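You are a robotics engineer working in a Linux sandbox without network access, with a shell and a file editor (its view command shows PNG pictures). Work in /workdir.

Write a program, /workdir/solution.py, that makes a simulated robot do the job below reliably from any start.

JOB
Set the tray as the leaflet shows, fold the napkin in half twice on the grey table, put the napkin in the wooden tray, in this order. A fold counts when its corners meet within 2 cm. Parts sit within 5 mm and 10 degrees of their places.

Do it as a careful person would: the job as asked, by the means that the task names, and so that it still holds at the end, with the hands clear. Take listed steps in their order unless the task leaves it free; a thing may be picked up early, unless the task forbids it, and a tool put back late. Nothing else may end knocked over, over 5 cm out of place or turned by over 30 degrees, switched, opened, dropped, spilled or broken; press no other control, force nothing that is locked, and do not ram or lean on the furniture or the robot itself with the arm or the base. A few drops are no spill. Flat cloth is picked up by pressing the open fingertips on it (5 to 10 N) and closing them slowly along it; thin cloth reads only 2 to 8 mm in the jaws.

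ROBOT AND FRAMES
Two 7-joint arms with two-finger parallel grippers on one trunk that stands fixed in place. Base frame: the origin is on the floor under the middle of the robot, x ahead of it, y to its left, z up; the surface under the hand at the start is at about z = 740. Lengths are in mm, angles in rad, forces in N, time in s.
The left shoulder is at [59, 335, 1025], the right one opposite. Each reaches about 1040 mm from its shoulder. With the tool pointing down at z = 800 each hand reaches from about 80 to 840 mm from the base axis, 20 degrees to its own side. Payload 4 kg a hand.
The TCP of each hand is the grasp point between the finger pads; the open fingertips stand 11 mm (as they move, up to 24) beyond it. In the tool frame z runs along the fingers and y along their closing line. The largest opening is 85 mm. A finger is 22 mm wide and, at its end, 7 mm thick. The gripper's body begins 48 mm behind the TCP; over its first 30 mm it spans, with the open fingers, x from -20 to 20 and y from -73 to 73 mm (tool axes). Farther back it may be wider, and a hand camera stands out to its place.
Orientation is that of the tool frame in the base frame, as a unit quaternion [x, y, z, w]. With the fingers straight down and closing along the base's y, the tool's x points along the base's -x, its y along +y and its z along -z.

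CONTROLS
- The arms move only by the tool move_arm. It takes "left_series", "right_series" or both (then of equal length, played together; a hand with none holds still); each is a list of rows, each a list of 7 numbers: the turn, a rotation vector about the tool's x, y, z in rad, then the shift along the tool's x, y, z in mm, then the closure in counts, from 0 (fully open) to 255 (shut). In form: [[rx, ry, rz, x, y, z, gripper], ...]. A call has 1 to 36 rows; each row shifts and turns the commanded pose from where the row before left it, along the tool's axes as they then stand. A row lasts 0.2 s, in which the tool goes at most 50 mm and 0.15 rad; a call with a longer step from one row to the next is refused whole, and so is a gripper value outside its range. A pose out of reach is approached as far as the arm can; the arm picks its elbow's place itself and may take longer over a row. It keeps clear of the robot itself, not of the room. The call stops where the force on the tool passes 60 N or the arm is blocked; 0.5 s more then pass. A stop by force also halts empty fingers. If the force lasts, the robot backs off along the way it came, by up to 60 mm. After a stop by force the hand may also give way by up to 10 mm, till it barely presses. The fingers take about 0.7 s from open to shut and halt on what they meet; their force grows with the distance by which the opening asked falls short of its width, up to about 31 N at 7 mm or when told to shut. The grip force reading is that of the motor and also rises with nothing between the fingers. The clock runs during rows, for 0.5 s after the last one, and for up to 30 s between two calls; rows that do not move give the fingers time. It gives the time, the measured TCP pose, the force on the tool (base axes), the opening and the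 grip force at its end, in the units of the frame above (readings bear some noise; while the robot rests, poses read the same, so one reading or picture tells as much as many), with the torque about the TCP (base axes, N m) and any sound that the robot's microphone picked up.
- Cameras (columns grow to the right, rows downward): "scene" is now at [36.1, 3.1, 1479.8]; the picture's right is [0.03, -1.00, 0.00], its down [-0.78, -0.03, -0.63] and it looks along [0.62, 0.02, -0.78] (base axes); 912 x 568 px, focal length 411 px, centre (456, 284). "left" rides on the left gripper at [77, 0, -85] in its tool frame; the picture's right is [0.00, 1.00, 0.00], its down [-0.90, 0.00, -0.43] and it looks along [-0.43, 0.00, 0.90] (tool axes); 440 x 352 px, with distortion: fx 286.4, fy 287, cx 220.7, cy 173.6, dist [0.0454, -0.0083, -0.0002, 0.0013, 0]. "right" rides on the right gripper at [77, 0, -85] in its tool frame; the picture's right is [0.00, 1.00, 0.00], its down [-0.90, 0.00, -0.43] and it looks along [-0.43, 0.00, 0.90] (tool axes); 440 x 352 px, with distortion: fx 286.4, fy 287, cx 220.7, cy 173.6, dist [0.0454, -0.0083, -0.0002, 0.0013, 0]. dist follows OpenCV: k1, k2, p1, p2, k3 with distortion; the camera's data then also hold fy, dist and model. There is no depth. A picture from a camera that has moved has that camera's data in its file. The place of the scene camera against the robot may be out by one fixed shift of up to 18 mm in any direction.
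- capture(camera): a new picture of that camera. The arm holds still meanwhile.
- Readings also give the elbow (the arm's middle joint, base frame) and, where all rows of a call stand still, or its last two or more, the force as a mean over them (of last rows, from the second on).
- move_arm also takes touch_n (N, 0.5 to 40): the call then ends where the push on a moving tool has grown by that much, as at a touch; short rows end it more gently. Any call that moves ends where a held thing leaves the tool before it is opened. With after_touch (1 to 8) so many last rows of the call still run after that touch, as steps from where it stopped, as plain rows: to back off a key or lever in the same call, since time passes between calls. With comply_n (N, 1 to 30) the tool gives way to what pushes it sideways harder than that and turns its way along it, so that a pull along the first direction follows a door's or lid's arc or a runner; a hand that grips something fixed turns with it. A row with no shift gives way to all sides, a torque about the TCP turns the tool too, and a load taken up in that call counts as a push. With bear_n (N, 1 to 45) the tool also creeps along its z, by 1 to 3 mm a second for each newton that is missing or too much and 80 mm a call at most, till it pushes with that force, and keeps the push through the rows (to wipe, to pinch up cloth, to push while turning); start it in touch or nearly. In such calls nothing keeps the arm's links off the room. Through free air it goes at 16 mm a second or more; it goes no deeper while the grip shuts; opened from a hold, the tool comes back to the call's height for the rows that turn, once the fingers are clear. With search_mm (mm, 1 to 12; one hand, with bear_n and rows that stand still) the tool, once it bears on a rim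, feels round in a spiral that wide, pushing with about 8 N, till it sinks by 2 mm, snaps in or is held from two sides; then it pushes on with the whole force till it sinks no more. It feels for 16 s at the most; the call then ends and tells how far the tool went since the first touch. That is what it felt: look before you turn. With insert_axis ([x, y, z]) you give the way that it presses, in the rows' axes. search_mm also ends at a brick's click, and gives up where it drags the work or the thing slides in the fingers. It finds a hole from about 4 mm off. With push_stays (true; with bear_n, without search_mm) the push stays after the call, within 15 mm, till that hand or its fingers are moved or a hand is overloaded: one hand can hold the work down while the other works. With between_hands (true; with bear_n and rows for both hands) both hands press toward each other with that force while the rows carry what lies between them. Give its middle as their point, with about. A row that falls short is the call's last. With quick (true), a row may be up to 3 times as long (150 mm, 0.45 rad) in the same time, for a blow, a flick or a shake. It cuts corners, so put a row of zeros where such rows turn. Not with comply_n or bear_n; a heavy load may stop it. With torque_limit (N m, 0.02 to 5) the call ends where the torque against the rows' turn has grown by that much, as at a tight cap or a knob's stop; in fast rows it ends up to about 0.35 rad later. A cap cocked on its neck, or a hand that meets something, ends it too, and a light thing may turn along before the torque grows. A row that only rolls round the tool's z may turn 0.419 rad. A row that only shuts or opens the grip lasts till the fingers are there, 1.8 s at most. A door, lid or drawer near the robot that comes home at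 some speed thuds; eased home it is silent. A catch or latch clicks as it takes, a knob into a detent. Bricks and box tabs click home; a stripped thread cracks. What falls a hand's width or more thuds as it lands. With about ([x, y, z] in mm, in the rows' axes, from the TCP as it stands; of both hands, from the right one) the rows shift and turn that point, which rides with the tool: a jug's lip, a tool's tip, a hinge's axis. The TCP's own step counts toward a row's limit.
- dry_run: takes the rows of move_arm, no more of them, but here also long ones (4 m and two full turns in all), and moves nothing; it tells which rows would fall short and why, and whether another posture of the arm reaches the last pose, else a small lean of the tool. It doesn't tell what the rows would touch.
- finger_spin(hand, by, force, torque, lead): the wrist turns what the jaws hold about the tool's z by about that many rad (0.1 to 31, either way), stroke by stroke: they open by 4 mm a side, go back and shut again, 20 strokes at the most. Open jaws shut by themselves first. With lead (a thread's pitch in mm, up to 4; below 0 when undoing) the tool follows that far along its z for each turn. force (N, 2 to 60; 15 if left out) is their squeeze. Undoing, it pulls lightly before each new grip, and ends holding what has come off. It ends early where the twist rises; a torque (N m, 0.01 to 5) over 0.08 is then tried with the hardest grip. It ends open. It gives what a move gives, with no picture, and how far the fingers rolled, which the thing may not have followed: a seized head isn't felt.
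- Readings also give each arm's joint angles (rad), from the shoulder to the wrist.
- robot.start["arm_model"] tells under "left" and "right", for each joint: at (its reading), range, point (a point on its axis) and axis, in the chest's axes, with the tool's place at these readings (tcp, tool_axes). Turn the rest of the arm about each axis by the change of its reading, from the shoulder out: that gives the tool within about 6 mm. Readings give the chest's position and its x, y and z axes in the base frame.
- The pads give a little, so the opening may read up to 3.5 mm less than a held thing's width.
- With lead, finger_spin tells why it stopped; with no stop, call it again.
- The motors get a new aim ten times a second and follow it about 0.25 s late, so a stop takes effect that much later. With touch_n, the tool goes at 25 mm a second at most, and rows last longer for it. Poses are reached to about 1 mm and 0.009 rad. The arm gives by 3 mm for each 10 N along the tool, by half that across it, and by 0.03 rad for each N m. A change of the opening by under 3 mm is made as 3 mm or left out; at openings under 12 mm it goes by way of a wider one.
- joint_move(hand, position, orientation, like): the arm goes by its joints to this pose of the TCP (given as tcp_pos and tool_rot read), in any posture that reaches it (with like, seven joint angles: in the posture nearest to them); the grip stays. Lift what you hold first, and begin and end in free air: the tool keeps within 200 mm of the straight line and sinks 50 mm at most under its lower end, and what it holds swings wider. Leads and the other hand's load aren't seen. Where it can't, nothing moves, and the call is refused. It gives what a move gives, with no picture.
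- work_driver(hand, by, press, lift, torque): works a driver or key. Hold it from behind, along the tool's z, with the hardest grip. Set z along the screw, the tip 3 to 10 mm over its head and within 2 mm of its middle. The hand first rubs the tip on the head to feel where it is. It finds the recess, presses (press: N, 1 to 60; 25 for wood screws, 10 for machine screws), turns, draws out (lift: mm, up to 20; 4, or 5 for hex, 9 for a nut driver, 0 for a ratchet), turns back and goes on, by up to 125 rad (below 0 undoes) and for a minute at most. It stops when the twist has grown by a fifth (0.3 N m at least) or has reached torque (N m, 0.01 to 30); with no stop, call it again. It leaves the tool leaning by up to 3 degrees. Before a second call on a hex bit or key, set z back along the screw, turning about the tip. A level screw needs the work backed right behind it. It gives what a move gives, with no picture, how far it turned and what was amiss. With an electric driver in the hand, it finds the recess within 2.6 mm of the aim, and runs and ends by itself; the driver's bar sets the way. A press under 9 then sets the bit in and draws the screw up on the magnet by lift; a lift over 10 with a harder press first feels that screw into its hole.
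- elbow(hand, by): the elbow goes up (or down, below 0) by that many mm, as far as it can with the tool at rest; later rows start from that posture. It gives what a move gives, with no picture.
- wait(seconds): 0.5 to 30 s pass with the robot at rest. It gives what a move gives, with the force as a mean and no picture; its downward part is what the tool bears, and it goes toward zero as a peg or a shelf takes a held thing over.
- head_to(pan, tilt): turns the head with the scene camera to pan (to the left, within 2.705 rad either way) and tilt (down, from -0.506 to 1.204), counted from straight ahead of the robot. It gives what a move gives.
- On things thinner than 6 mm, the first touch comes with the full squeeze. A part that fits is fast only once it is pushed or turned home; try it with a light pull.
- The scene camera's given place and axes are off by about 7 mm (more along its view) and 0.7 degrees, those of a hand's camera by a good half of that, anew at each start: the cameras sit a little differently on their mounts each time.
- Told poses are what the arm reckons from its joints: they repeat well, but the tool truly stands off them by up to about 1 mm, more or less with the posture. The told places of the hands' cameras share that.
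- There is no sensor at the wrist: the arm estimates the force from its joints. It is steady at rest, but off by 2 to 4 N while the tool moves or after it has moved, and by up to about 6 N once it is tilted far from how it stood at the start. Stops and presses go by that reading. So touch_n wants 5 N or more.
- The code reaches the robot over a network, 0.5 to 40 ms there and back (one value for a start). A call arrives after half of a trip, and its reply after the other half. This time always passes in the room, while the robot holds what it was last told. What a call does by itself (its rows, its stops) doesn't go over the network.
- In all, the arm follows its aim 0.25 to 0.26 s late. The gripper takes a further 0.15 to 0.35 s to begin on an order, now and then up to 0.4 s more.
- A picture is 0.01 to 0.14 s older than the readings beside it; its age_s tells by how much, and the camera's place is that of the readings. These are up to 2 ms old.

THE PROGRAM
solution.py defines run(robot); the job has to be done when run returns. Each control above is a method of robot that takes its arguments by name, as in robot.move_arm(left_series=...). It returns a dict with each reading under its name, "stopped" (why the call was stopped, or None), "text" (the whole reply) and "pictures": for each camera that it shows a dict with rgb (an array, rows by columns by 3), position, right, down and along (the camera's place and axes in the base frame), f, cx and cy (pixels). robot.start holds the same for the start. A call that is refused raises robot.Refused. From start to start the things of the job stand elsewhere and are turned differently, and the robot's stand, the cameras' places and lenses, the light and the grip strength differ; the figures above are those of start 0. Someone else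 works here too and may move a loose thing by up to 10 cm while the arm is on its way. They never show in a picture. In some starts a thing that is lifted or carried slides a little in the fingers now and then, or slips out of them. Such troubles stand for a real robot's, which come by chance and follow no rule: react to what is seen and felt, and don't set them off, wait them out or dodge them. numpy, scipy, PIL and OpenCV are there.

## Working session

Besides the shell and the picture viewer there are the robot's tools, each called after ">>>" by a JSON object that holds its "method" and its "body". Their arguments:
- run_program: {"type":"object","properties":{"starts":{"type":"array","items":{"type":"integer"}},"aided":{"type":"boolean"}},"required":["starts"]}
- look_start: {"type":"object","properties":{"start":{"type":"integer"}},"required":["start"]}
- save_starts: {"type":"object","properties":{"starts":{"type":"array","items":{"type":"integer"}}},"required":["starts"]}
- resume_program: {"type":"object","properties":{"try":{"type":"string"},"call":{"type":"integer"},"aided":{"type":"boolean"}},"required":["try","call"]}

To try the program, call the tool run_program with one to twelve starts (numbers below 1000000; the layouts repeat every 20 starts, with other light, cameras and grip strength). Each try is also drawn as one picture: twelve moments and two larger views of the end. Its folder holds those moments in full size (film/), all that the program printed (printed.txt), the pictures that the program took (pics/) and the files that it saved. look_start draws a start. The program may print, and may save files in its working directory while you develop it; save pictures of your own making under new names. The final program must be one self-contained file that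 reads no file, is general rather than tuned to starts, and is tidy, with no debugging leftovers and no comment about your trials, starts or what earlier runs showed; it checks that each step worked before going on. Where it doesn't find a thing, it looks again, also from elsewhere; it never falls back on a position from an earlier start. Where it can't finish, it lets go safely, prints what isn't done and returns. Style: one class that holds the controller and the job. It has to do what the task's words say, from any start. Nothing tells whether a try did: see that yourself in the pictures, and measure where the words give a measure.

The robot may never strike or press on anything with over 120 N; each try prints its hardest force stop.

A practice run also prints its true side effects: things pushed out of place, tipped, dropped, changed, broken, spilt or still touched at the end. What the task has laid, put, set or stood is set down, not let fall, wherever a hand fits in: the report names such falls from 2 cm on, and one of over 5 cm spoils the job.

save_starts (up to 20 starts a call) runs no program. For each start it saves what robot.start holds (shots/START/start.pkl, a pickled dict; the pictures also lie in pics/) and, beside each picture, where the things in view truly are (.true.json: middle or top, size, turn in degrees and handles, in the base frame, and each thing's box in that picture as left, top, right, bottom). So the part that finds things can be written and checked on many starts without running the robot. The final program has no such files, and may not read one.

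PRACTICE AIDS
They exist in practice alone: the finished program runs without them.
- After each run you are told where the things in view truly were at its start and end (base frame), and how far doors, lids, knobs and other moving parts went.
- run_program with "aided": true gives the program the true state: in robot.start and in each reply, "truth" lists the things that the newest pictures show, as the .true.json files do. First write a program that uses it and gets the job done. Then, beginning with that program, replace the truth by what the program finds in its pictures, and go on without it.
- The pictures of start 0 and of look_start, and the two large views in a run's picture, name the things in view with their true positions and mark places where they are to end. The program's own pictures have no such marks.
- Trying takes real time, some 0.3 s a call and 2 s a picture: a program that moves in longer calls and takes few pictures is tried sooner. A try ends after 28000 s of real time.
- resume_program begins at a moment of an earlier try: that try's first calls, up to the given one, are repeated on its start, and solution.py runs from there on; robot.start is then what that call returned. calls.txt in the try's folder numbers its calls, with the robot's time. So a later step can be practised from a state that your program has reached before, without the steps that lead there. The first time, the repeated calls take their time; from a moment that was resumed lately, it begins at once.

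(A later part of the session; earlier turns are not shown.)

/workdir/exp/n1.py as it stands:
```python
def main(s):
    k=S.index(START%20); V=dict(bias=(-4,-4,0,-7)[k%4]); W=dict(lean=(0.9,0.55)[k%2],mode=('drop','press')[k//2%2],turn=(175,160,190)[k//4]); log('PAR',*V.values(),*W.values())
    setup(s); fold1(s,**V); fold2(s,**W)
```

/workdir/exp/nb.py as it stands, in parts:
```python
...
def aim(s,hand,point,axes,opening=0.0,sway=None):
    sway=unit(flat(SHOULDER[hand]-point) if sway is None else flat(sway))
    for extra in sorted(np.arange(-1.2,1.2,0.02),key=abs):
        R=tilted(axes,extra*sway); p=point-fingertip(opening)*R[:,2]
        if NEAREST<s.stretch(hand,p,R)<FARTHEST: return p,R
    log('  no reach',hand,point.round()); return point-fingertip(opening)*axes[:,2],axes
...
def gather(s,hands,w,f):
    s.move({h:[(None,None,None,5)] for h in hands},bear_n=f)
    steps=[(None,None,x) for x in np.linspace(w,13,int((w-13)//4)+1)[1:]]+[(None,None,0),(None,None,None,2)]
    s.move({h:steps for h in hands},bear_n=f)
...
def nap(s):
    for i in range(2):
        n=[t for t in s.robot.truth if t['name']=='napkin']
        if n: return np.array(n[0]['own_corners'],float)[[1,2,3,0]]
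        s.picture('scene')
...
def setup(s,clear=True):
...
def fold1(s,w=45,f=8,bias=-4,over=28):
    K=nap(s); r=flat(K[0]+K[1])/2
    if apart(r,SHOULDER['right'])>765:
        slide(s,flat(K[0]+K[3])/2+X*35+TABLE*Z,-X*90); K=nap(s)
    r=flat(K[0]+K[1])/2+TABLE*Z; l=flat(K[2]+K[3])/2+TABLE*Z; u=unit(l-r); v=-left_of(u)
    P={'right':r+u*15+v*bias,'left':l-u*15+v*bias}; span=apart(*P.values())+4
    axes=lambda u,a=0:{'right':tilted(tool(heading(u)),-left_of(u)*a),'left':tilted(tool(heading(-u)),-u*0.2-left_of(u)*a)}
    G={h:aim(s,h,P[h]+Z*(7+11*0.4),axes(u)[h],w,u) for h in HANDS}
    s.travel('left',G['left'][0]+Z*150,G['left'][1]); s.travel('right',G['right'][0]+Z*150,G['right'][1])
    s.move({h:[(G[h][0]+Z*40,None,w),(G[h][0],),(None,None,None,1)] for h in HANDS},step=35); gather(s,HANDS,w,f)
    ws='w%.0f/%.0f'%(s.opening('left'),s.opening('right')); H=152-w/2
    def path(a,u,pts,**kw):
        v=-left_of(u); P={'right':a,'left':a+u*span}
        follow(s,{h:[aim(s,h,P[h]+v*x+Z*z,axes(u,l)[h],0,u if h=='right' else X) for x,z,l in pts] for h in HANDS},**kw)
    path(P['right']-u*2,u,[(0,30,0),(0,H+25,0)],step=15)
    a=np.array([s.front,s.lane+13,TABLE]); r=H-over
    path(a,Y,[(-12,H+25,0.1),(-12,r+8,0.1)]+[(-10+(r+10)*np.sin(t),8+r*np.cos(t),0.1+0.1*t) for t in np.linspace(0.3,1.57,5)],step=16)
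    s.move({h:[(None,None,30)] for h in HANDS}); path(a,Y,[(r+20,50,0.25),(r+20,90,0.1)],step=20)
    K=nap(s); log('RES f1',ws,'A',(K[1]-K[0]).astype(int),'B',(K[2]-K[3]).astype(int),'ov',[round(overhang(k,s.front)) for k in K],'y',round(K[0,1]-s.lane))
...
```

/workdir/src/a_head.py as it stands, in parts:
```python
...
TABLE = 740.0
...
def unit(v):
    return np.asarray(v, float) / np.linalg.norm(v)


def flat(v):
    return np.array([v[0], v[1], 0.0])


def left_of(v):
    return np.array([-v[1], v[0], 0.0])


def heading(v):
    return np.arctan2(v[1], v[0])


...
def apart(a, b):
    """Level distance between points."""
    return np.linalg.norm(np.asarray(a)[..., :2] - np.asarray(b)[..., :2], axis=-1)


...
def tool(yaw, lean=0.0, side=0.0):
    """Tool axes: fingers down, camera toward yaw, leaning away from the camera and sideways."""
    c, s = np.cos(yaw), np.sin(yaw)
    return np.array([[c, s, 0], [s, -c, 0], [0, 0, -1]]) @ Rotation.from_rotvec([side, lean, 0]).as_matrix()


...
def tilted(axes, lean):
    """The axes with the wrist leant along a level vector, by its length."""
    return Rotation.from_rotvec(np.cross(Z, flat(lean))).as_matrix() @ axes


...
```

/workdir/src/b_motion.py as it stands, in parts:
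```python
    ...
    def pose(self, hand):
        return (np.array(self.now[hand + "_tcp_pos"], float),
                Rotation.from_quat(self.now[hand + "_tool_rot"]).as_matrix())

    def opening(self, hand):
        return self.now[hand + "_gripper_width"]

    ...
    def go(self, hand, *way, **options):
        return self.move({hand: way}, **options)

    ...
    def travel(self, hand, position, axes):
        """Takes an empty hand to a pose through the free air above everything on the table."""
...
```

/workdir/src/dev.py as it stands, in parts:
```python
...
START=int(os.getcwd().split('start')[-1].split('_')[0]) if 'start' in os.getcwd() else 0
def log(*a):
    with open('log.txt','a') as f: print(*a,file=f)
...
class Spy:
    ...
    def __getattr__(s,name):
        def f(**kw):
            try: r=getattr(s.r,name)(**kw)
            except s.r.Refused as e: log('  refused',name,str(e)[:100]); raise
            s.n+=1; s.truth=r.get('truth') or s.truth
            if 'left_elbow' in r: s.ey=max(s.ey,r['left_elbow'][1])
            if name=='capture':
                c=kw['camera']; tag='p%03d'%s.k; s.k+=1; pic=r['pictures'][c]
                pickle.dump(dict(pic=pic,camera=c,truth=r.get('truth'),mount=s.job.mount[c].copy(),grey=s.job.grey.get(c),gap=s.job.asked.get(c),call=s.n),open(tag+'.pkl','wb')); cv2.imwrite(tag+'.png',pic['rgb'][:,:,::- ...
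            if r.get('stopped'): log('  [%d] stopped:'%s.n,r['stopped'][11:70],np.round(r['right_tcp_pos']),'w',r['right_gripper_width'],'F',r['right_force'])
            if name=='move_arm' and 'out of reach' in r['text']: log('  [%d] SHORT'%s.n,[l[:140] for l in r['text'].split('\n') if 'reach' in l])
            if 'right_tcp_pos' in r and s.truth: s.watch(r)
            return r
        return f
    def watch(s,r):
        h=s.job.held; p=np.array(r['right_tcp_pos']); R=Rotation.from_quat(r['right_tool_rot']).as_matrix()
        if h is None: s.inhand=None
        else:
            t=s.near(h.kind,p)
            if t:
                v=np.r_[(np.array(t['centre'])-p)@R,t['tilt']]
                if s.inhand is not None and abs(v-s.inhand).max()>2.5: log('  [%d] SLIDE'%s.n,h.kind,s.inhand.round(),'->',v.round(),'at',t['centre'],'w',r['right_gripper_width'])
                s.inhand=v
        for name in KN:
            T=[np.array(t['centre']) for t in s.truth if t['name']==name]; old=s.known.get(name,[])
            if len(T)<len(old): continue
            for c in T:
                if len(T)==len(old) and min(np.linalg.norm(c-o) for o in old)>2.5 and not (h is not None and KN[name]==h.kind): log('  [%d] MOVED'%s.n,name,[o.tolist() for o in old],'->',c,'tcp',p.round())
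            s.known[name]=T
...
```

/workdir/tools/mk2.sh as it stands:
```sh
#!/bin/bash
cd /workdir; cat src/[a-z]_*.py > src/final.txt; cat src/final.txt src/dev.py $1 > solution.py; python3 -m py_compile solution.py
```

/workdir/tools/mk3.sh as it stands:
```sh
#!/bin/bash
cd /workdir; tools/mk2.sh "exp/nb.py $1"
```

```bash
cd /workdir; cat > tools/rn.sh <<'E'
#!/bin/bash
for d in /workdir/runs/$1_*; do echo "s${d##*start} $(grep -hE "${2:-PAR|RES|stopped|Error|SHORT|no reach}" $d/log.txt | sed 's/RES/|/;s/PAR//' | cut -c1-${3:-250} | tr -s ' ' | tr '\n' ' ')"; done
E
chmod +x tools/rn.sh; tools/rn.sh 034; tail -5 runs/034_start0/log.txt
```

```text
s0  -4 0.9 drop 175 | f1 w8/2 A [ 7 -23 -3] B [ -7 -23 -25] ov [31, 26, 43, 19] y 7  [31] SHORT ['left hand out of reach, approached as far as the arm can: row 9 (row 9: the arm would meet the other arm; short by 7.0 mm and 0.035 rad)']  [33] stopped: ght hand): the arm was blocked (hand on the other arm); the [513. 89. 866.] w 30.0 F [3.4, 0.9, -1.6]  raise RuntimeError(f"the {hand} arm was stopped on its way: {stopped}") RuntimeError: the right arm was stopped on its way: stopped (right hand): the arm was blocked (hand on the other arm); the commanded pose is now the measured one  [34] stopped: ft hand): the arm was blocked (hand on the other arm); the [524. 117. 868.] w 30.0 F [-11.2, -10.3, -10.6] 
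s1  -4 0.55 drop 175 | f1 w6/2 A [-16 -15 -8] B [ -6 -15 -24] ov [1, 19, 41, 19] y -8  [29] SHORT ['left hand out of reach, approached as far as the arm can: row 10 (row 10: the arm would meet the other arm; short by 11.0 mm and 0.07 rad)']  [30] SHORT ['right hand out of reach, approached as far as the arm can: row 2 (row 2: the arm would meet the other arm; short by 21.0 mm and 0.0 rad)']  [31] stopped: row 5 (left hand): the arm was blocked (hand on the other a [417. 67. 875.] w 30.0 F [1.7, -1.4, 0.4]  raise RuntimeError(f"the {hand} arm was stopped on its way: {stopped}") RuntimeError: the right arm was stopped on its way: stopped in row 5 (left hand): the arm was blocked (hand on the other arm); the commanded pose is now the measured one  [32] stopped: ft hand): the arm was blocked (hand on the other arm); the [438. 76. 884.] w 30.0 F [0.3, 3.2, -1.1] 
s11  0 0.9 press 160 | f1 w3/2 A [ 6 0 -1] B [ 4 -2 7] ov [32, 27, 32, 41] y -2  [25] SHORT ['left hand out of reach, approached as far as the arm can: row 10 (row 10: the arm would meet the other arm; short by 12.0 mm and 0.07 rad)']  [26] SHORT ['right hand out of reach, approached as far as the arm can: row 2 (row 2: the arm would meet the other arm; short by 21.0 mm and 0.0 rad)']  [27] stopped: ght hand): the force on the tool passed its limit at 66 N ( [453. 135. 852.] w 30.5 F [1.8, -2.3, 3.2]  raise RuntimeError(f"the {hand} arm was stopped on its way: {stopped}") RuntimeError: the right arm was stopped on its way: stopped (right hand): the force on the tool passed its limit at 66 N (the readings are from after the stop) (hand on the other arm); the commanded pose is now the measured one  [28] stopped: ft hand): the arm was blocked (hand on the other arm); the [485. 150. 865.] w 30.5 F [0.8, 1.8, 1.9] 
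s12  -7 0.55 press 160 | f1 w2/4 A [ -2 -19 -1] B [ -9 -21 -24] ov [-10, -8, 39, 17] y -11  [29] stopped: row 13 (left hand): the arm was blocked (hand on the other [448. 47. 849.] w 30.0 F [4.3, -3.6, 0.5]  [29] SHORT ['left hand out of reach, approached as far as the arm can: row 12 (row 12: the arm would meet the other arm; short by 7.0 mm and 0.035 rad)']  raise RuntimeError(f"the {hand} arm was stopped on its way: {stopped}") RuntimeError: the left arm was stopped on its way: stopped in row 13 (left hand): the arm was blocked (hand on the other arm); the commanded pose is now the measured one 
s3  0 0.9 press 175 | f1 w2/2 A [ 1 -18 -1] B [-14 -29 0] ov [8, 7, 13, -1] y 9  [29] SHORT ['left hand out of reach, approached as far as the arm can: row 10 (row 10: the arm would meet the other arm; short by 6.0 mm and 0.035 rad)']  [30] SHORT ['right hand out of reach, approached as far as the arm can: row 2 (row 2: the arm would meet the other arm; short by 21.0 mm and 0.0 rad)']  [31] stopped: row 5 (left hand): the arm was blocked (hand on the other a [418. 74. 874.] w 30.0 F [3.8, -4.4, -3.0]  raise RuntimeError(f"the {hand} arm was stopped on its way: {stopped}") RuntimeError: the right arm was stopped on its way: stopped in row 5 (left hand): the arm was blocked (hand on the other arm); the commanded pose is now the measured one  [32] stopped: ft hand): the arm was blocked (hand on the other arm); the [440. 85. 884.] w 30.0 F [-0.4, -3.2, -2.9] 
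s4  -7 0.55 press 175 | f1 w3/4 A [ -9 -6 -30] B [ 11 -7 -28] ov [10, 37, 31, 19] y -3  [25] SHORT ['left hand out of reach, approached as far as the arm can: row 10 (row 10: the arm would meet the other arm; short by 15.0 mm and 0.087 rad)']  [26] SHORT ['right hand out of reach, approached as far as the arm can: row 1 (row 1: the arm would meet the other arm; short by 21.0 mm and 0.0 rad)']  [27] stopped: row 6 (left hand): the arm was blocked (hand on the other a [359. 106. 869.] w 29.9 F [-1.2, -2.6, -2.0]  raise RuntimeError(f"the {hand} arm was stopped on its way: {stopped}") RuntimeError: the right arm was stopped on its way: stopped in row 6 (left hand): the arm was blocked (hand on the other arm); the commanded pose is now the measured one  [28] stopped: ft hand): the arm was blocked (hand on the other arm); the [384. 111. 878.] w 29.9 F [-1.4, 0.9, -1.5] 
s7  -4 0.9 drop 160 | f1 w8/5 A [ 5 -21 -3] B [ 5 -22 -25] ov [21, 16, 36, 19] y 4  [31] SHORT ['left hand out of reach, approached as far as the arm can: row 10 (row 10: the arm would meet the other arm; short by 16.0 mm and 0.087 rad)']  [32] SHORT ['right hand out of reach, approached as far as the arm can: row 2 (row 2: the arm would meet the other arm; short by 21.0 mm and 0.0 rad)']  [33] stopped: row 6 (left hand): the arm was blocked (hand on the other a [511. 91. 876.] w 29.9 F [0.9, -2.3, -1.9]  raise RuntimeError(f"the {hand} arm was stopped on its way: {stopped}") RuntimeError: the right arm was stopped on its way: stopped in row 6 (left hand): the arm was blocked (hand on the other arm); the commanded pose is now the measured one  [34] stopped: ft hand): the arm was blocked; the commanded pose is now th [511. 88. 876.] w 29.9 F [-0.4, 1.7, 1.9] 
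s8  -4 0.55 drop 160 | f1 w2/5 A [ 19 -17 -21] B [ 4 -19 -28] ov [31, 34, 33, 13] y 11  [25] SHORT ['left hand out of reach, approached as far as the arm can: row 9 (row 9: the arm would meet the other arm; short by 13.0 mm and 0.07 rad)']  [26] SHORT ['right hand out of reach, approached as far as the arm can: row 2 (row 2: the arm would meet the other arm; short by 21.0 mm and 0.0 rad)']  [27] stopped: row 6 (left hand): the arm was blocked (hand on the other a [406. 128. 878.] w 30.4 F [-2.9, -4.0, -1.0]  raise RuntimeError(f"the {hand} arm was stopped on its way: {stopped}") RuntimeError: the right arm was stopped on its way: stopped in row 6 (left hand): the arm was blocked (hand on the other arm); the commanded pose is now the measured one  [28] stopped: ft hand): the arm was blocked (hand on the other arm); the [428. 129. 885.] w 30.4 F [-2.8, -0.6, -3.4] 
    raise RuntimeError(f"the {hand} arm was stopped on its way: {stopped}")
RuntimeError: the right arm was stopped on its way: stopped (right hand): the arm was blocked (hand on the other arm); the commanded pose is now the measured one

real 162 clock 93.4 calls 33
  [34] stopped: ft hand): the arm was blocked (hand on the other arm); the  [524. 117. 868.] w 30.0 F [-11.2, -10.3, -10.6]
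```

```bash
cd /workdir; python3 - <<'E'
s=open('exp/nb.py').read()
s=s.replace("P={'right':r+u*15+v*bias,'left':l-u*15+v*bias}","P={'right':r+u*15+v*(bias-2.5),'left':l-u*15+v*(bias+2.5)}")
s=s.replace("{'right':tilted(tool(heading(u)),-left_of(u)*a),","{'right':tilted(tool(heading(-u)),-u*0.25-left_of(u)*a),")
open('exp/nb.py','w').write(s)
s=open('exp/n1.py').read().replace("(-4,-4,0,-7)","(4,6,3,5)"); open('exp/n1.py','w').write(s)
E
tools/mk3.sh exp/n1.py
```

```text
(no output)
```

>>> {"method": "run_program", "body": {"starts": [0,1,3,4,7,11], "aided": true}}

```text
start 0: the program ran to its end; ended at 130 s after 57 calls; force stops 0; side effects: none; picture: runs/035_start0/film.png
truly, at the start (base frame, mm): breakfast tray middle [717.0, -252.0, 751.0], turned 100.0 degrees; egg cup middle [463.0, -140.0, 758.0], turned 90.0 degrees; boiled egg middle [499.0, 12.0, 772.0], turned 90.0 degrees; egg cup middle [531.0, -153.0, 758.0], turned 90.0 degrees; boiled egg middle [499.0, -62.0, 772.0], turned 90.0 degrees; egg spoon middle [493.0, -227.0, 748.0], turned -84.0 degrees; egg spoon middle [472.0, -289.0, 748.0], turned 102.0 degrees; salt pot middle [469.0, -373.0, 768.0], turned -24.0 degrees; pepper pot middle [415.0, -359.0, 768.0], turned 13.0 degrees; mustard pot middle [536.0, -370.0, 757.0], turned -4.0 degrees; mustard lid middle [480.0, 159.0, 754.0], turned 70.0 degrees; napkin middle [710.0, 268.0, 740.0], its own corners [[528.0, 395.0, 741.0], [582.0, 97.0, 741.0], [882.0, 146.0, 741.0], [827.0, 444.0, 741.0]], 100% lying open; grey table top [747.0, 34.0, 740.0], turned 90.0 degrees; wooden tray top [731.0, -330.0, 748.0], turned 100.0 degrees; pulp holder middle [499.0, -25.0, 749.0], turned 90.0 degrees
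truly, at the end (base frame, mm): breakfast tray middle [717.0, -252.0, 751.0], turned 100.0 degrees; boiled egg middle [499.0, 12.0, 772.0], turned 90.0 degrees; boiled egg middle [499.0, -62.0, 772.0], turned 90.0 degrees; napkin middle [441.0, 221.0, 739.0], its own corners [[380.0, 385.0, 718.0], [375.0, 85.0, 703.0], [387.0, 64.0, 733.0], [379.0, 365.0, 722.0]], 51% lying open

start 1: the program ran to its end; ended at 162 s after 90 calls; force stops 0; side effects: none; picture: runs/035_start1/film.png
truly, at the start (base frame, mm): breakfast tray middle [617.0, -150.0, 751.0], turned -84.0 degrees; egg cup middle [313.0, -157.0, 758.0], turned -179.0 degrees; boiled egg middle [379.0, 13.0, 772.0], turned 82.0 degrees; egg cup middle [415.0, -150.0, 758.0], turned -52.0 degrees; boiled egg middle [375.0, 215.0, 768.0], turned -179.0 degrees; egg spoon middle [311.0, -405.0, 748.0], turned 0.0 degrees; egg spoon middle [369.0, -254.0, 748.0], turned 91.0 degrees; salt pot middle [442.0, -372.0, 768.0], turned -102.0 degrees; pepper pot middle [362.0, -354.0, 768.0], turned 79.0 degrees; mustard pot middle [426.0, -319.0, 757.0], turned 95.0 degrees; mustard lid middle [357.0, 143.0, 754.0], turned -23.0 degrees; napkin middle [594.0, 258.0, 740.0], its own corners [[428.0, 405.0, 741.0], [447.0, 103.0, 741.0], [750.0, 117.0, 741.0], [731.0, 419.0, 741.0]], 100% lying open; grey table top [647.0, 34.0, 740.0], turned 90.0 degrees; wooden tray top [608.0, -70.0, 748.0], turned -84.0 degrees; pulp holder middle [374.0, -24.0, 749.0], turned 82.0 degrees; breakfast leaflet middle [876.0, -166.0, 873.0], turned -90.0 degrees
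truly, at the end (base frame, mm): napkin middle [342.0, 218.0, 739.0], its own corners [[279.0, 383.0, 723.0], [283.0, 83.0, 704.0], [288.0, 61.0, 736.0], [279.0, 362.0, 728.0]], 51% lying open

start 3: the program ran to its end; ended at 131 s after 54 calls; force stops 0; side effects: pressed on wallx+ with the arm or base; picture: runs/035_start3/film.png
truly, at the start (base frame, mm): breakfast tray middle [603.0, -129.0, 751.0], turned -91.0 degrees; egg cup middle [537.0, -404.0, 758.0], turned 169.0 degrees; boiled egg middle [355.0, 156.0, 768.0], turned 179.0 degrees; egg cup middle [406.0, -152.0, 758.0], turned 102.0 degrees; boiled egg middle [369.0, -68.0, 772.0], turned 92.0 degrees; egg spoon middle [354.0, -217.0, 748.0], turned 82.0 degrees; egg spoon middle [395.0, -264.0, 748.0], turned -88.0 degrees; salt pot middle [369.0, -375.0, 768.0], turned -112.0 degrees; pepper pot middle [370.0, -316.0, 768.0], turned -131.0 degrees; mustard pot middle [435.0, -346.0, 757.0], turned -53.0 degrees; mustard lid middle [302.0, 87.0, 754.0], turned -159.0 degrees; napkin middle [601.0, 273.0, 740.0], its own corners [[424.0, 407.0, 741.0], [466.0, 108.0, 741.0], [768.0, 144.0, 741.0], [726.0, 444.0, 741.0]], 100% lying open; grey table top [647.0, 34.0, 740.0], turned 90.0 degrees; wooden tray top [604.0, -49.0, 748.0], turned -91.0 degrees; pulp holder middle [368.0, -31.0, 749.0], turned 92.0 degrees; breakfast leaflet middle [853.0, -160.0, 873.0], turned -87.0 degrees
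truly, at the end (base frame, mm): breakfast tray middle [603.0, -129.0, 751.0], turned -91.0 degrees; napkin middle [346.0, 235.0, 740.0], its own corners [[278.0, 395.0, 735.0], [273.0, 94.0, 722.0], [276.0, 89.0, 720.0], [284.0, 390.0, 736.0]], 51% lying open

start 4: the program ran to its end; ended at 113 s after 50 calls; force stops 0; side effects: none; picture: runs/035_start4/film.png
truly, at the start (base frame, mm): breakfast tray middle [572.0, -165.0, 751.0], turned -84.0 degrees; egg cup middle [310.0, -127.0, 758.0], turned 23.0 degrees; boiled egg middle [369.0, 46.0, 772.0], turned 89.0 degrees; egg cup middle [399.0, -145.0, 758.0], turned 91.0 degrees; boiled egg middle [289.0, 62.0, 768.0], turned -154.0 degrees; egg spoon middle [369.0, -223.0, 748.0], turned -90.0 degrees; egg spoon middle [355.0, -280.0, 748.0], turned -89.0 degrees; salt pot middle [351.0, -337.0, 768.0], turned 45.0 degrees; pepper pot middle [273.0, -414.0, 768.0], turned 68.0 degrees; mustard pot middle [371.0, -397.0, 757.0], turned 17.0 degrees; mustard lid middle [305.0, 192.0, 754.0], turned 4.0 degrees; napkin middle [570.0, 256.0, 740.0], its own corners [[405.0, 405.0, 741.0], [421.0, 103.0, 741.0], [725.0, 113.0, 741.0], [709.0, 415.0, 741.0]], 100% lying open; grey table top [597.0, 34.0, 740.0], turned 90.0 degrees; wooden tray top [564.0, -86.0, 748.0], turned -84.0 degrees; pulp holder middle [368.0, 9.0, 749.0], turned 89.0 degrees; breakfast leaflet middle [828.0, -180.0, 873.0], turned -91.0 degrees
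truly, at the end (base frame, mm): breakfast tray middle [572.0, -165.0, 751.0], turned -84.0 degrees; egg cup middle [310.0, -127.0, 758.0], turned 23.0 degrees; boiled egg middle [369.0, 46.0, 772.0], turned 89.0 degrees; boiled egg middle [289.0, 62.0, 768.0], turned -154.0 degrees; napkin middle [315.0, 262.0, 742.0], its own corners [[230.0, 415.0, 735.0], [239.0, 112.0, 741.0], [250.0, 119.0, 741.0], [275.0, 419.0, 741.0]], 51% lying open

start 7: the program ran to its end; ended at 130 s after 60 calls; force stops 0; side effects: none; picture: runs/035_start7/film.png
truly, at the start (base frame, mm): breakfast tray middle [738.0, -137.0, 751.0], turned -88.0 degrees; egg cup middle [564.0, -81.0, 758.0], turned 61.0 degrees; boiled egg middle [480.0, 39.0, 772.0], turned 93.0 degrees; egg cup middle [471.0, -121.0, 758.0], turned 69.0 degrees; boiled egg middle [484.0, -35.0, 772.0], turned 93.0 degrees; egg spoon middle [493.0, -193.0, 748.0], turned -94.0 degrees; egg spoon middle [516.0, -247.0, 748.0], turned -89.0 degrees; salt pot middle [565.0, -369.0, 768.0], turned -133.0 degrees; pepper pot middle [497.0, -316.0, 768.0], turned 82.0 degrees; mustard pot middle [500.0, -376.0, 757.0], turned -2.0 degrees; mustard lid middle [459.0, 127.0, 754.0], turned -15.0 degrees; napkin middle [716.0, 256.0, 740.0], its own corners [[586.0, 436.0, 741.0], [538.0, 137.0, 741.0], [838.0, 84.0, 741.0], [885.0, 382.0, 741.0]], 100% lying open; grey table top [747.0, 34.0, 740.0], turned 90.0 degrees; wooden tray top [736.0, -57.0, 748.0], turned -88.0 degrees; pulp holder middle [482.0, 2.0, 749.0], turned 93.0 degrees
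truly, at the end (base frame, mm): breakfast tray middle [738.0, -137.0, 751.0], turned -88.0 degrees; boiled egg middle [480.0, 39.0, 772.0], turned 93.0 degrees; boiled egg middle [484.0, -35.0, 772.0], turned 93.0 degrees; mustard lid middle [489.0, 206.0, 754.0], turned -15.0 degrees; napkin middle [446.0, 240.0, 743.0], its own corners [[378.0, 402.0, 724.0], [376.0, 103.0, 715.0], [403.0, 80.0, 741.0], [378.0, 379.0, 729.0]], 51% lying open

start 11: the program ran to its end; ended at 134 s after 73 calls; force stops 0; side effects: none; picture: runs/035_start11/film.png
truly, at the start (base frame, mm): breakfast tray middle [612.0, -140.0, 751.0], turned -97.0 degrees; egg cup middle [347.0, -126.0, 758.0], turned 89.0 degrees; boiled egg middle [404.0, 36.0, 772.0], turned 81.0 degrees; egg cup middle [426.0, -120.0, 758.0], turned 74.0 degrees; boiled egg middle [392.0, -37.0, 772.0], turned 81.0 degrees; egg spoon middle [368.0, -216.0, 748.0], turned -96.0 degrees; egg spoon middle [399.0, -262.0, 748.0], turned -92.0 degrees; salt pot middle [415.0, -378.0, 768.0], turned -39.0 degrees; pepper pot middle [329.0, -402.0, 768.0], turned 175.0 degrees; mustard pot middle [341.0, -324.0, 757.0], turned -32.0 degrees; mustard lid middle [350.0, 147.0, 754.0], turned -135.0 degrees; napkin middle [577.0, 242.0, 740.0], its own corners [[417.0, 396.0, 741.0], [424.0, 94.0, 741.0], [727.0, 94.0, 741.0], [721.0, 397.0, 741.0]], 100% lying open; grey table top [647.0, 34.0, 740.0], turned 90.0 degrees; wooden tray top [621.0, -60.0, 748.0], turned -97.0 degrees; pulp holder middle [398.0, 0.0, 749.0], turned 81.0 degrees; breakfast leaflet middle [870.0, -178.0, 873.0], turned -90.0 degrees
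truly, at the end (base frame, mm): boiled egg middle [404.0, 36.0, 772.0], turned 81.0 degrees; napkin middle [342.0, 244.0, 739.0], its own corners [[277.0, 401.0, 721.0], [275.0, 99.0, 725.0], [277.0, 94.0, 722.0], [280.0, 395.0, 723.0]], 49% lying open
```

```bash
cd /workdir; tools/rn.sh 035
```

```text
s0  4 0.9 drop 175 | f1 w2/3 A [ 12 -21 30] B [ -1 -20 4] ov [50, 17, 31, 34] y 10  [31] SHORT ['left hand out of reach, approached as far as the arm can: row 14 (row 14: the arm would meet the other arm; short by 16.0 mm and 0.087 rad)']  [32] stopped: row 2 (right hand): the arm was blocked (hand on the other [536. 58. 868.] w 29.6 F [0.8, 1.1, 0.0]  [33] SHORT ['right hand out of reach, approached as far as the arm can: row 7 (row 7: the arm would meet the other arm; short by 4.0 mm and 0.122 rad)']  [34] SHORT ['right hand out of reach, approached as far as the arm can: row 1 (row 1: the arm would meet the other arm; short by 4.0 mm and 0.122 rad)']  [35] SHORT ['right hand out of reach, approached as far as the arm can: row 1 (row 1: the arm would meet the other arm; short by 5.0 mm and 0.122 rad)']  [36] SHORT ['right hand out of reach, approached as far as the arm can: row 1 (row 1: the arm would meet the other arm; short by 6.0 mm and 0.122 rad)']  [38] SHORT ['right hand out of reach, approached as far as the arm can: row 2 (row 2: the arm would meet the other arm; short by 5.0 mm and 0.105 rad)']  [39] SHORT ['right hand out of reach, approached as far as the arm can: row 2 (row 2: the arm would meet the other arm; short by 7.0 mm and 0.0 rad)']  [42] SHORT ['left hand out of reach, approached as far as the arm can: row 1 (row 1: the arm would meet the other arm; short by 28.0 mm and 0.0 rad)']  [47] SHORT ['right hand out of reach, approached as far as the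 arm can: row 1 (row 1: the arm would meet the other arm; short by 3.0 mm and 0.122 rad)']  [48] SHORT ['right hand out of reach, approached as far as the arm can: row 1 (row 1: the arm would meet the other arm; short by 5.0 mm and 0.105 rad)']  [49] stopped: row 3 (right hand): the arm was blocked (hand on the other [498. 36. 854.] w 0.0 F [0.7, 3.3, -1.9]  [49] SHORT ['right hand out of reach, approached as far as the arm can: row 2 (row 2: the arm would meet the other arm; short by 6.0 mm and 0.122 rad)']  if st: raise RuntimeError(st) RuntimeError: stopped in row 3 (right hand): the arm was blocked (hand on the other arm); the commanded pose is now the measured one 
s1  6 0.55 drop 175 | f1 w5/5 A [ 5 -22 32] B [ 0 -21 5] ov [45, 15, 27, 31] y 7  [29] SHORT ['left hand out of reach, approached as far as the arm can: row 14 (row 14: the arm would meet the other arm; short by 18.0 mm and 0.105 rad)']  [30] SHORT ['right hand out of reach, approached as far as the arm can: row 1 (row 1: the arm would meet the other arm; short by 21.0 mm and 0.0 rad)']  [31] SHORT ['right hand out of reach, approached as far as the arm can: row 1 (row 1: the arm would meet the other arm; short by 5.0 mm and 0.122 rad)']  [32] SHORT ['right hand out of reach, approached as far as the arm can: row 1 (row 1: the arm would meet the other arm; short by 5.0 mm and 0.122 rad)']  [33] SHORT ['right hand out of reach, approached as far as the arm can: row 1 (row 1: the arm would meet the other arm; short by 5.0 mm and 0.122 rad)']  [34] SHORT ['right hand out of reach, approached as far as the arm can: row 1 (row 1: the arm would meet the other arm; short by 5.0 mm and 0.122 rad)']  [35] SHORT ['right hand out of reach, approached as far as the arm can: row 1 (row 1: the arm would meet the other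 arm; short by 5.0 mm and 0.122 rad)']  [36] SHORT ['right hand out of reach, approached as far as the arm can: row 1 (row 1: the arm would meet the other arm; short by 5.0 mm and 0.122 rad)']  [37] SHORT ['right hand out of reach, approached as far as the arm can: row 1 (row 1: the arm would meet the other arm; short by 5.0 mm and 0.122 rad)']  [38] SHORT ['right hand out of reach, approached as far as the arm can: row 1 (row 1: the arm would meet the other arm; short by 5.0 mm and 0.122 rad)']  [41] SHORT ['left hand out of reach, approached as far as the arm can: row 1 (row 1: the arm would meet the other arm; short by 25.0 mm and 0.0 rad)']  [46] SHORT ['right hand out of reach, approached as far as the arm can: row 1 (row 1: the arm would meet the other arm; short by 1.0 mm and 0.122 rad)']  [47] SHORT ['right hand out of reach, approached as far as the arm can: row 1 (row 1: the arm would meet the other arm; short by 1.0 mm and 0.105 rad)']  [48] SHORT ['right hand out of reach, approached as far as the arm can: row 1 (row 1: the arm would meet the other arm; short by 2.0 mm and 0.07 rad)']  [49] SHORT ['right hand out of reach, approached as far as the arm can: row 1 (row 1: the arm would meet the other arm; short by 2.0 mm and 0.122 rad)']  [50] SHORT ['right hand out of reach, approached as far as the arm can: row 1 (row 1: the arm would meet the other arm; short by 3.0 mm and 0.087 rad)']  [51] SHORT ['right hand out of reach, approached as far as the arm can: row 1 (row 1: the arm would meet the other arm; short by 4.0 mm and 0.122 rad)']  [52] SHORT ['left hand out of reach, approached as far as the arm can: row 1 (row 1: the arm would meet the other arm; short by 4.0 mm and 0.0 rad)', 'right hand out of reach, approached as far as the arm can: row 1 (row 1: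 the arm would meet the o  [53] SHORT ['left hand out of reach, approached as far as the arm can: row 1 (row 1: the arm would meet the other arm; short by 4.0 mm and 0.0 rad)', 'right hand out of reach, approached as far as the arm can: row 1 (row 1: the arm would meet the o  [55] SHORT ['left hand out of reach, approached as far as the arm can: row 1 (row 1: the arm would meet the other arm; short by 4.0 mm and 0.0 rad)', 'right hand out of reach, approached as far as the arm can: row 1 (row 1: the arm would meet the o  [56] SHORT ['left hand out of reach, approached as far as the arm can: row 1 (row 1: the arm would meet the other arm; short by 4.0 mm and 0.0 rad)', 'right hand out of reach, approached as far as the arm can: row 1 (row 1: the arm would meet the o  [57] SHORT ['left hand out of reach, approached as far as the arm can: row 1 (row 1: the arm would meet the other arm; short by 3.0 mm and 0.0 rad)', 'right hand out of reach, approached as far as the arm can: row 1 (row 1: the arm would meet the o  [58] SHORT ['left hand out of reach, approached as far as the arm can: row 1 (row 1: the arm would meet the other arm; short by 3.0 mm and 0.0 rad)', 'right hand out of reach, approached as far as the arm can: row 1 (row 1: the arm would meet the o  [59] SHORT ['right hand out of reach, approached as far as the arm can: row 1 (row 1: the arm would meet the other arm; short by 7.0 mm and 0.122 rad)']  [60] SHORT ['right hand out of reach, approached as far as the arm can: row 1 (row 1: the arm would meet the other arm; short by 7.0 mm and 0.122 rad)']  [61] SHORT ['right hand out of reach, approached as far as the arm can: row 1 (row 1: the arm would meet the other arm; short by 7.0 mm and 0.122 rad)']  [62] SHORT ['right hand out of reach, approached as far as the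 arm can: row 1 (row 1: the arm would meet the other arm; short by 6.0 mm and 0.122 rad)']  [63] SHORT ['right hand out of reach, approached as far as the arm can: row 2 (row 2: the arm would meet the other arm; short by 6.0 mm and 0.122 rad)']  [64] SHORT ['right hand out of reach, approached as far as the arm can: row 1 (row 1: the arm would meet the other arm; short by 5.0 mm and 0.122 rad)']  [68] SHORT ['right hand out of reach, approached as far as the arm can: row 2 (row 2: the arm would meet the other arm; short by 3.0 mm and 0.07 rad)']  [69] SHORT ['right hand out of reach, approached as far as the arm can: row 1 (row 1: the arm would meet the other arm; short by 5.0 mm and 0.105 rad)']  [70] SHORT ['right hand out of reach, approached as far as the arm can: row 2 (row 2: the arm would meet the other arm; short by 6.0 mm and 0.122 rad)']  [71] SHORT ['right hand out of reach, approached as far as the arm can: row 2 (row 2: the arm would meet the other arm; short by 5.0 mm and 0.122 rad)']  [75] SHORT ['right hand out of reach, approached as far as the arm can: row 2 (row 2: the arm would meet the other arm; short by 8.0 mm and 0.0 rad)']  [76] SHORT ['right hand out of reach, approached as far as the arm can: row 1 (row 1: the arm would meet the other arm; short by 18.0 mm and 0.0 rad)'] | f2 in [[43, 140, 138], [52, 138, 100]] w0/63 hang [[-48, 271, -12], [-48, 292, -17]] B [-48 281] [ 0 -21 5] down 5,-22 -4,279 -4,300 M322 rel 5,-22 -4,279 -4,300 M322 -> 5,-22 -4,279 -4,300 M322 z [-36 -4 -12 -17] 
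s11  3 0.9 press 160 | f1 w5/2 A [ 2 -5 -3] B [ 3 -6 2] ov [33, 33, 30, 34] y -1  [25] SHORT ['left hand out of reach, approached as far as the arm can: row 14 (row 14: the arm would meet the other arm; short by 18.0 mm and 0.105 rad)']  [26] SHORT ['right hand out of reach, approached as far as the arm can: row 1 (row 1: the arm would meet the other arm; short by 20.0 mm and 0.0 rad)']  [27] SHORT ['right hand out of reach, approached as far as the arm can: row 1 (row 1: the arm would meet the other arm; short by 5.0 mm and 0.122 rad)']  [28] SHORT ['right hand out of reach, approached as far as the arm can: row 1 (row 1: the arm would meet the other arm; short by 5.0 mm and 0.122 rad)']  [29] SHORT ['right hand out of reach, approached as far as the arm can: row 1 (row 1: the arm would meet the other arm; short by 5.0 mm and 0.122 rad)']  [30] SHORT ['right hand out of reach, approached as far as the arm can: row 1 (row 1: the arm would meet the other arm; short by 5.0 mm and 0.122 rad)']  [31] SHORT ['right hand out of reach, approached as far as the arm can: row 1 (row 1: the arm would meet the other arm; short by 5.0 mm and 0.122 rad)']  [32] SHORT ['right hand out of reach, approached as far as the arm can: row 1 (row 1: the arm would meet the other arm; short by 5.0 mm and 0.122 rad)']  [33] SHORT ['right hand out of reach, approached as far as the arm can: row 1 (row 1: the arm would meet the other arm; short by 5.0 mm and 0.122 rad)']  [34] SHORT ['right hand out of reach, approached as far as the arm can: row 1 (row 1: the arm would meet the other arm; short by 5.0 mm and 0.122 rad)']  [37] SHORT ['left hand out of reach, approached as far as the arm can: row 1 (row 1: the arm would meet the other arm; short by 25.0 mm and 0.0 rad)']  [42] SHORT ['right hand out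 of reach, approached as far as the arm can: row 1 (row 1: the arm would meet the other arm; short by 1.0 mm and 0.122 rad)']  [43] SHORT ['right hand out of reach, approached as far as the arm can: row 1 (row 1: the arm would meet the other arm; short by 1.0 mm and 0.105 rad)']  [44] SHORT ['right hand out of reach, approached as far as the arm can: row 2 (row 2: the arm would meet the other arm; short by 2.0 mm and 0.122 rad)']  [45] SHORT ['right hand out of reach, approached as far as the arm can: row 1 (row 1: the arm would meet the other arm; short by 2.0 mm and 0.122 rad)']  [46] SHORT ['right hand out of reach, approached as far as the arm can: row 1 (row 1: the arm would meet the other arm; short by 4.0 mm and 0.122 rad)']  [47] SHORT ['right hand out of reach, approached as far as the arm can: row 1 (row 1: the arm would meet the other arm; short by 4.0 mm and 0.122 rad)']  [48] SHORT ['left hand out of reach, approached as far as the arm can: row 1 (row 1: the arm would meet the other arm; short by 3.0 mm and 0.0 rad)', 'right hand out of reach, approached as far as the arm can: row 1 (row 1: the arm would meet the o  [49] SHORT ['left hand out of reach, approached as far as the arm can: row 1 (row 1: the arm would meet the other arm; short by 5.0 mm and 0.0 rad)', 'right hand out of reach, approached as far as the arm can: row 1 (row 1: the arm would meet the o  [51] SHORT ['left hand out of reach, approached as far as the arm can: row 1 (row 1: the arm would meet the other arm; short by 4.0 mm and 0.0 rad)', 'right hand out of reach, approached as far as the arm can: row 1 (row 1: the arm would meet the o  [52] SHORT ['left hand out of reach, approached as far as the arm can: row 1 (row 1: the arm would meet the other arm; short by 4.0 mm and 0.0 rad)', 'right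 hand out of reach, approached as far as the arm can: row 1 (row 1: the arm would meet the o  [53] SHORT ['right hand out of reach, approached as far as the arm can: row 1 (row 1: the arm would meet the other arm; short by 8.0 mm and 0.122 rad)']  [54] SHORT ['left hand out of reach, approached as far as the arm can: row 1 (row 1: the arm would meet the other arm; short by 3.0 mm and 0.0 rad)', 'right hand out of reach, approached as far as the arm can: row 1 (row 1: the arm would meet the o  [55] SHORT ['right hand out of reach, approached as far as the arm can: row 1 (row 1: the arm would meet the other arm; short by 7.0 mm and 0.122 rad)']  [56] SHORT ['right hand out of reach, approached as far as the arm can: row 1 (row 1: the arm would meet the other arm; short by 7.0 mm and 0.122 rad)']  [57] SHORT ['right hand out of reach, approached as far as the arm can: row 1 (row 1: the arm would meet the other arm; short by 7.0 mm and 0.122 rad)']  [58] SHORT ['right hand out of reach, approached as far as the arm can: row 1 (row 1: the arm would meet the other arm; short by 7.0 mm and 0.122 rad)']  [59] SHORT ['right hand out of reach, approached as far as the arm can: row 2 (row 2: the arm would meet the other arm; short by 6.0 mm and 0.122 rad)']  [60] SHORT ['right hand out of reach, approached as far as the arm can: row 1 (row 1: the arm would meet the other arm; short by 6.0 mm and 0.122 rad)']  [64] stopped: row 4 (right hand): the arm was blocked (hand on the other [409. 108. 818.] w 0.0 F [0.4, -2.6, 1.7]  [64] SHORT ['right hand out of reach, approached as far as the arm can: row 3 (row 3: the arm would meet the other arm; short by 5.0 mm and 0.105 rad)']  if st: raise RuntimeError(st) RuntimeError: stopped in row 4 (right hand): the arm was blocked (hand on the other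 arm); the commanded pose is now the measured one 
s3  3 0.9 press 175 | f1 w3/5 A [ 3 -5 -2] B [ 6 -5 1] ov [36, 35, 19, 25] y 11  [29] SHORT ['left hand out of reach, approached as far as the arm can: row 13 (row 13: the arm would meet the other arm; short by 17.0 mm and 0.087 rad)']  [31] SHORT ['right hand out of reach, approached as far as the arm can: row 1 (row 1: the arm would meet the other arm; short by 4.0 mm and 0.105 rad)']  [32] SHORT ['right hand out of reach, approached as far as the arm can: row 1 (row 1: the arm would meet the other arm; short by 4.0 mm and 0.122 rad)']  [33] SHORT ['right hand out of reach, approached as far as the arm can: row 1 (row 1: the arm would meet the other arm; short by 5.0 mm and 0.122 rad)']  [34] SHORT ['right hand out of reach, approached as far as the arm can: row 1 (row 1: the arm would meet the other arm; short by 5.0 mm and 0.122 rad)']  [35] SHORT ['right hand out of reach, approached as far as the arm can: row 1 (row 1: the arm would meet the other arm; short by 5.0 mm and 0.122 rad)']  [36] SHORT ['right hand out of reach, approached as far as the arm can: row 1 (row 1: the arm would meet the other arm; short by 5.0 mm and 0.122 rad)']  [37] SHORT ['right hand out of reach, approached as far as the arm can: row 1 (row 1: the arm would meet the other arm; short by 5.0 mm and 0.122 rad)']  [38] SHORT ['right hand out of reach, approached as far as the arm can: row 1 (row 1: the arm would meet the other arm; short by 5.0 mm and 0.122 rad)']  [41] SHORT ['left hand out of reach, approached as far as the arm can: row 1 (row 1: the arm would meet the other arm; short by 26.0 mm and 0.0 rad)']  [42] stopped: row 1 (left hand): the arm was blocked (hand on the other a [438. 66. 883.] w 62.8 F [-5.8, -9.4, 0.7]  [46] stopped: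 row 6 (left hand): the arm was blocked (hand on the other a [441. 70. 872.] w 0.0 F [1.3, -1.8, -0.7]  if st: raise RuntimeError(st) RuntimeError: stopped in row 6 (left hand): the arm was blocked (hand on the other arm); the commanded pose is now the measured one 
s4  5 0.55 press 175 | f1 w2/2 A [11 7 0] B [45 4 6] ov [13, 2, -23, 23] y 3  [25] SHORT ['left hand out of reach, approached as far as the arm can: row 13 (row 13: the arm would meet the other arm; short by 5.0 mm and 0.035 rad)']  [26] stopped: row 2 (right hand): the arm was blocked (hand on the other [388. 90. 868.] w 29.9 F [1.2, -2.3, 0.2]  [27] SHORT ['right hand out of reach, approached as far as the arm can: row 8 (row 8: the arm would meet the other arm; short by 4.0 mm and 0.122 rad)']  [28] SHORT ['right hand out of reach, approached as far as the arm can: row 1 (row 1: the arm would meet the other arm; short by 4.0 mm and 0.122 rad)']  [29] SHORT ['right hand out of reach, approached as far as the arm can: row 1 (row 1: the arm would meet the other arm; short by 5.0 mm and 0.122 rad)']  [30] SHORT ['right hand out of reach, approached as far as the arm can: row 1 (row 1: the arm would meet the other arm; short by 6.0 mm and 0.122 rad)']  [32] SHORT ['right hand out of reach, approached as far as the arm can: row 1 (row 1: the arm would meet the other arm; short by 4.0 mm and 0.087 rad)']  [33] SHORT ['right hand out of reach, approached as far as the arm can: row 1 (row 1: the arm would meet the other arm; short by 8.0 mm and 0.0 rad)']  [36] SHORT ['left hand out of reach, approached as far as the arm can: row 1 (row 1: the arm would meet the other arm; short by 26.0 mm and 0.0 rad)']  [41] SHORT ['right hand out of reach, approached as far as the arm can: row 1 (row 1: the arm would meet the other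 arm; short by 3.0 mm and 0.122 rad)']  [42] stopped: row 1 (left hand): the arm was blocked (hand on the other a [360. 78. 877.] w 0.0 F [2.7, -4.9, 0.4]  [42] SHORT ['right hand out of reach, approached as far as the arm can: row 1 (row 1: the arm would meet the other arm; short by 4.0 mm and 0.122 rad)']  if st: raise RuntimeError(st) RuntimeError: stopped in row 1 (left hand): the arm was blocked (hand on the other arm); the commanded pose is now the measured one 
s7  4 0.9 drop 160 | f1 w2/4 A [ 27 -23 26] B [ 0 -23 5] ov [39, -1, 28, 31] y 1  [31] SHORT ['left hand out of reach, approached as far as the arm can: row 14 (row 14: the arm would meet the other arm; short by 15.0 mm and 0.087 rad)']  [32] SHORT ['right hand out of reach, approached as far as the arm can: row 1 (row 1: the arm would meet the other arm; short by 11.0 mm and 0.0 rad)']  [33] SHORT ['right hand out of reach, approached as far as the arm can: row 1 (row 1: the arm would meet the other arm; short by 5.0 mm and 0.122 rad)']  [34] SHORT ['right hand out of reach, approached as far as the arm can: row 1 (row 1: the arm would meet the other arm; short by 4.0 mm and 0.122 rad)']  [35] SHORT ['right hand out of reach, approached as far as the arm can: row 1 (row 1: the arm would meet the other arm; short by 5.0 mm and 0.122 rad)']  [36] SHORT ['right hand out of reach, approached as far as the arm can: row 1 (row 1: the arm would meet the other arm; short by 5.0 mm and 0.122 rad)']  [37] SHORT ['right hand out of reach, approached as far as the arm can: row 1 (row 1: the arm would meet the other arm; short by 5.0 mm and 0.122 rad)']  [38] SHORT ['right hand out of reach, approached as far as the arm can: row 1 (row 1: the arm would meet the other arm; short by 5.0 mm and 0.122 rad)']  [39] SHORT ['right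 hand out of reach, approached as far as the arm can: row 1 (row 1: the arm would meet the other arm; short by 5.0 mm and 0.122 rad)']  [40] SHORT ['right hand out of reach, approached as far as the arm can: row 1 (row 1: the arm would meet the other arm; short by 5.0 mm and 0.122 rad)']  [43] SHORT ['left hand out of reach, approached as far as the arm can: row 1 (row 1: the arm would meet the other arm; short by 26.0 mm and 0.0 rad)']  [48] SHORT ['right hand out of reach, approached as far as the arm can: row 1 (row 1: the arm would meet the other arm; short by 2.0 mm and 0.122 rad)']  [49] SHORT ['right hand out of reach, approached as far as the arm can: row 1 (row 1: the arm would meet the other arm; short by 1.0 mm and 0.105 rad)']  [50] SHORT ['right hand out of reach, approached as far as the arm can: row 1 (row 1: the arm would meet the other arm; short by 2.0 mm and 0.087 rad)']  [51] SHORT ['right hand out of reach, approached as far as the arm can: row 1 (row 1: the arm would meet the other arm; short by 2.0 mm and 0.105 rad)']  [52] stopped: row 2 (right hand): the arm was blocked (hand on the other [530. 88. 836.] w 0.0 F [-0.9, -0.2, 0.4]  [52] SHORT ['right hand out of reach, approached as far as the arm can: row 1 (row 1: the arm would meet the other arm; short by 3.0 mm and 0.105 rad)']  if st: raise RuntimeError(st) RuntimeError: stopped in row 2 (right hand): the arm was blocked (hand on the other arm); the commanded pose is now the measured one 
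```

```bash
cd /workdir; python3 - <<'E'
s=open('src/dev.py').read()
s=s.replace("""log('  [%d] SHORT'%s.n,[l[:140] for l in r['text'].split('\\n') if 'reach' in l])""","""s.short(r)""")
s=s.replace("    def watch(s,r):","""    def short(s,r):
        s.ns=getattr(s,'ns',0)+1
        if s.ns<4: log('  [%d] SHORT'%s.n,[l[:5]+l[l.rfind('(row'):][:75] for l in r['text'].split('\\n') if 'reach' in l])
    def watch(s,r):""")
open('src/dev.py','w').write(s)
E
cat > exp/n2.py <<'E'
def main(s):
    setup(s); k=START//20; w=(45,60,36)[k%3]; ins=15; h='left'; s.travel('right',np.array([450,-350,1000.]),tool(0,0.2))
    for name,i,j in ((('R',0,1),('N',0,3)),(('L',3,2),('F',1,2)))[k//3]:
        out=[]
        for a in (0,3,-3,6,-6,9,-9,12,-12):
            K=nap(s); e=unit(flat(K[j]-K[i])); m=flat(K[i]+K[j])/2; n=left_of(e)*np.sign(left_of(e)@(K.mean(0)-m)); P=m+n*ins+e*a+TABLE*Z
            R=tool(heading(n if name!='F' else -n)); R=tilted(R,n*0.2) if name=='L' else R
            p,R=aim(s,h,P+Z*10,R,w,n)
            if a==0: s.travel(h,p+Z*150,R)
            s.go(h,(p+Z*25,R,w),(p,),(None,None,None,1),step=35); gather(s,[h],w,8); q=s.pose(h)[0]; K1=nap(s); wd=s.opening(h)
            s.go(h,(q+Z*45,),step=15); K2=nap(s); d=lambda K1:a+((K[j]-K1[j])@e-(K1[i]-K[i])@e)/2
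            out.append('%d:%.0f/%.0f(w%.0f L%.0f)'%(a,d(K1),d(K2),wd,apart(K[i],K[j])))
            s.go(h,(q+Z*4,),step=15); s.go(h,(None,None,None,3),bear_n=5); s.go(h,*[(None,None,x) for x in np.arange(8,86,6)],bear_n=5); s.go(h,(s.pose(h)[0]+Z*30,))
            K3=nap(s)
            if apart(K3[i],K3[j])<301:
                p,R=aim(s,h,flat(K3[j])-e*30+n*15+Z*(TABLE+10),R,20,n); s.go(h,(p+Z*25,R,20),(p,),step=35); s.go(h,(None,None,None,3),bear_n=5); g=s.pose(h)[0]+e*(305-apart(K3[i],K3[j])); s.go(h,(g,),step=8,bear_n=5); s.go(h,(g+Z*30,))
        log('RES',name,w,*out)
E
tools/mk3.sh exp/n2.py
```

```text
(no output)
```

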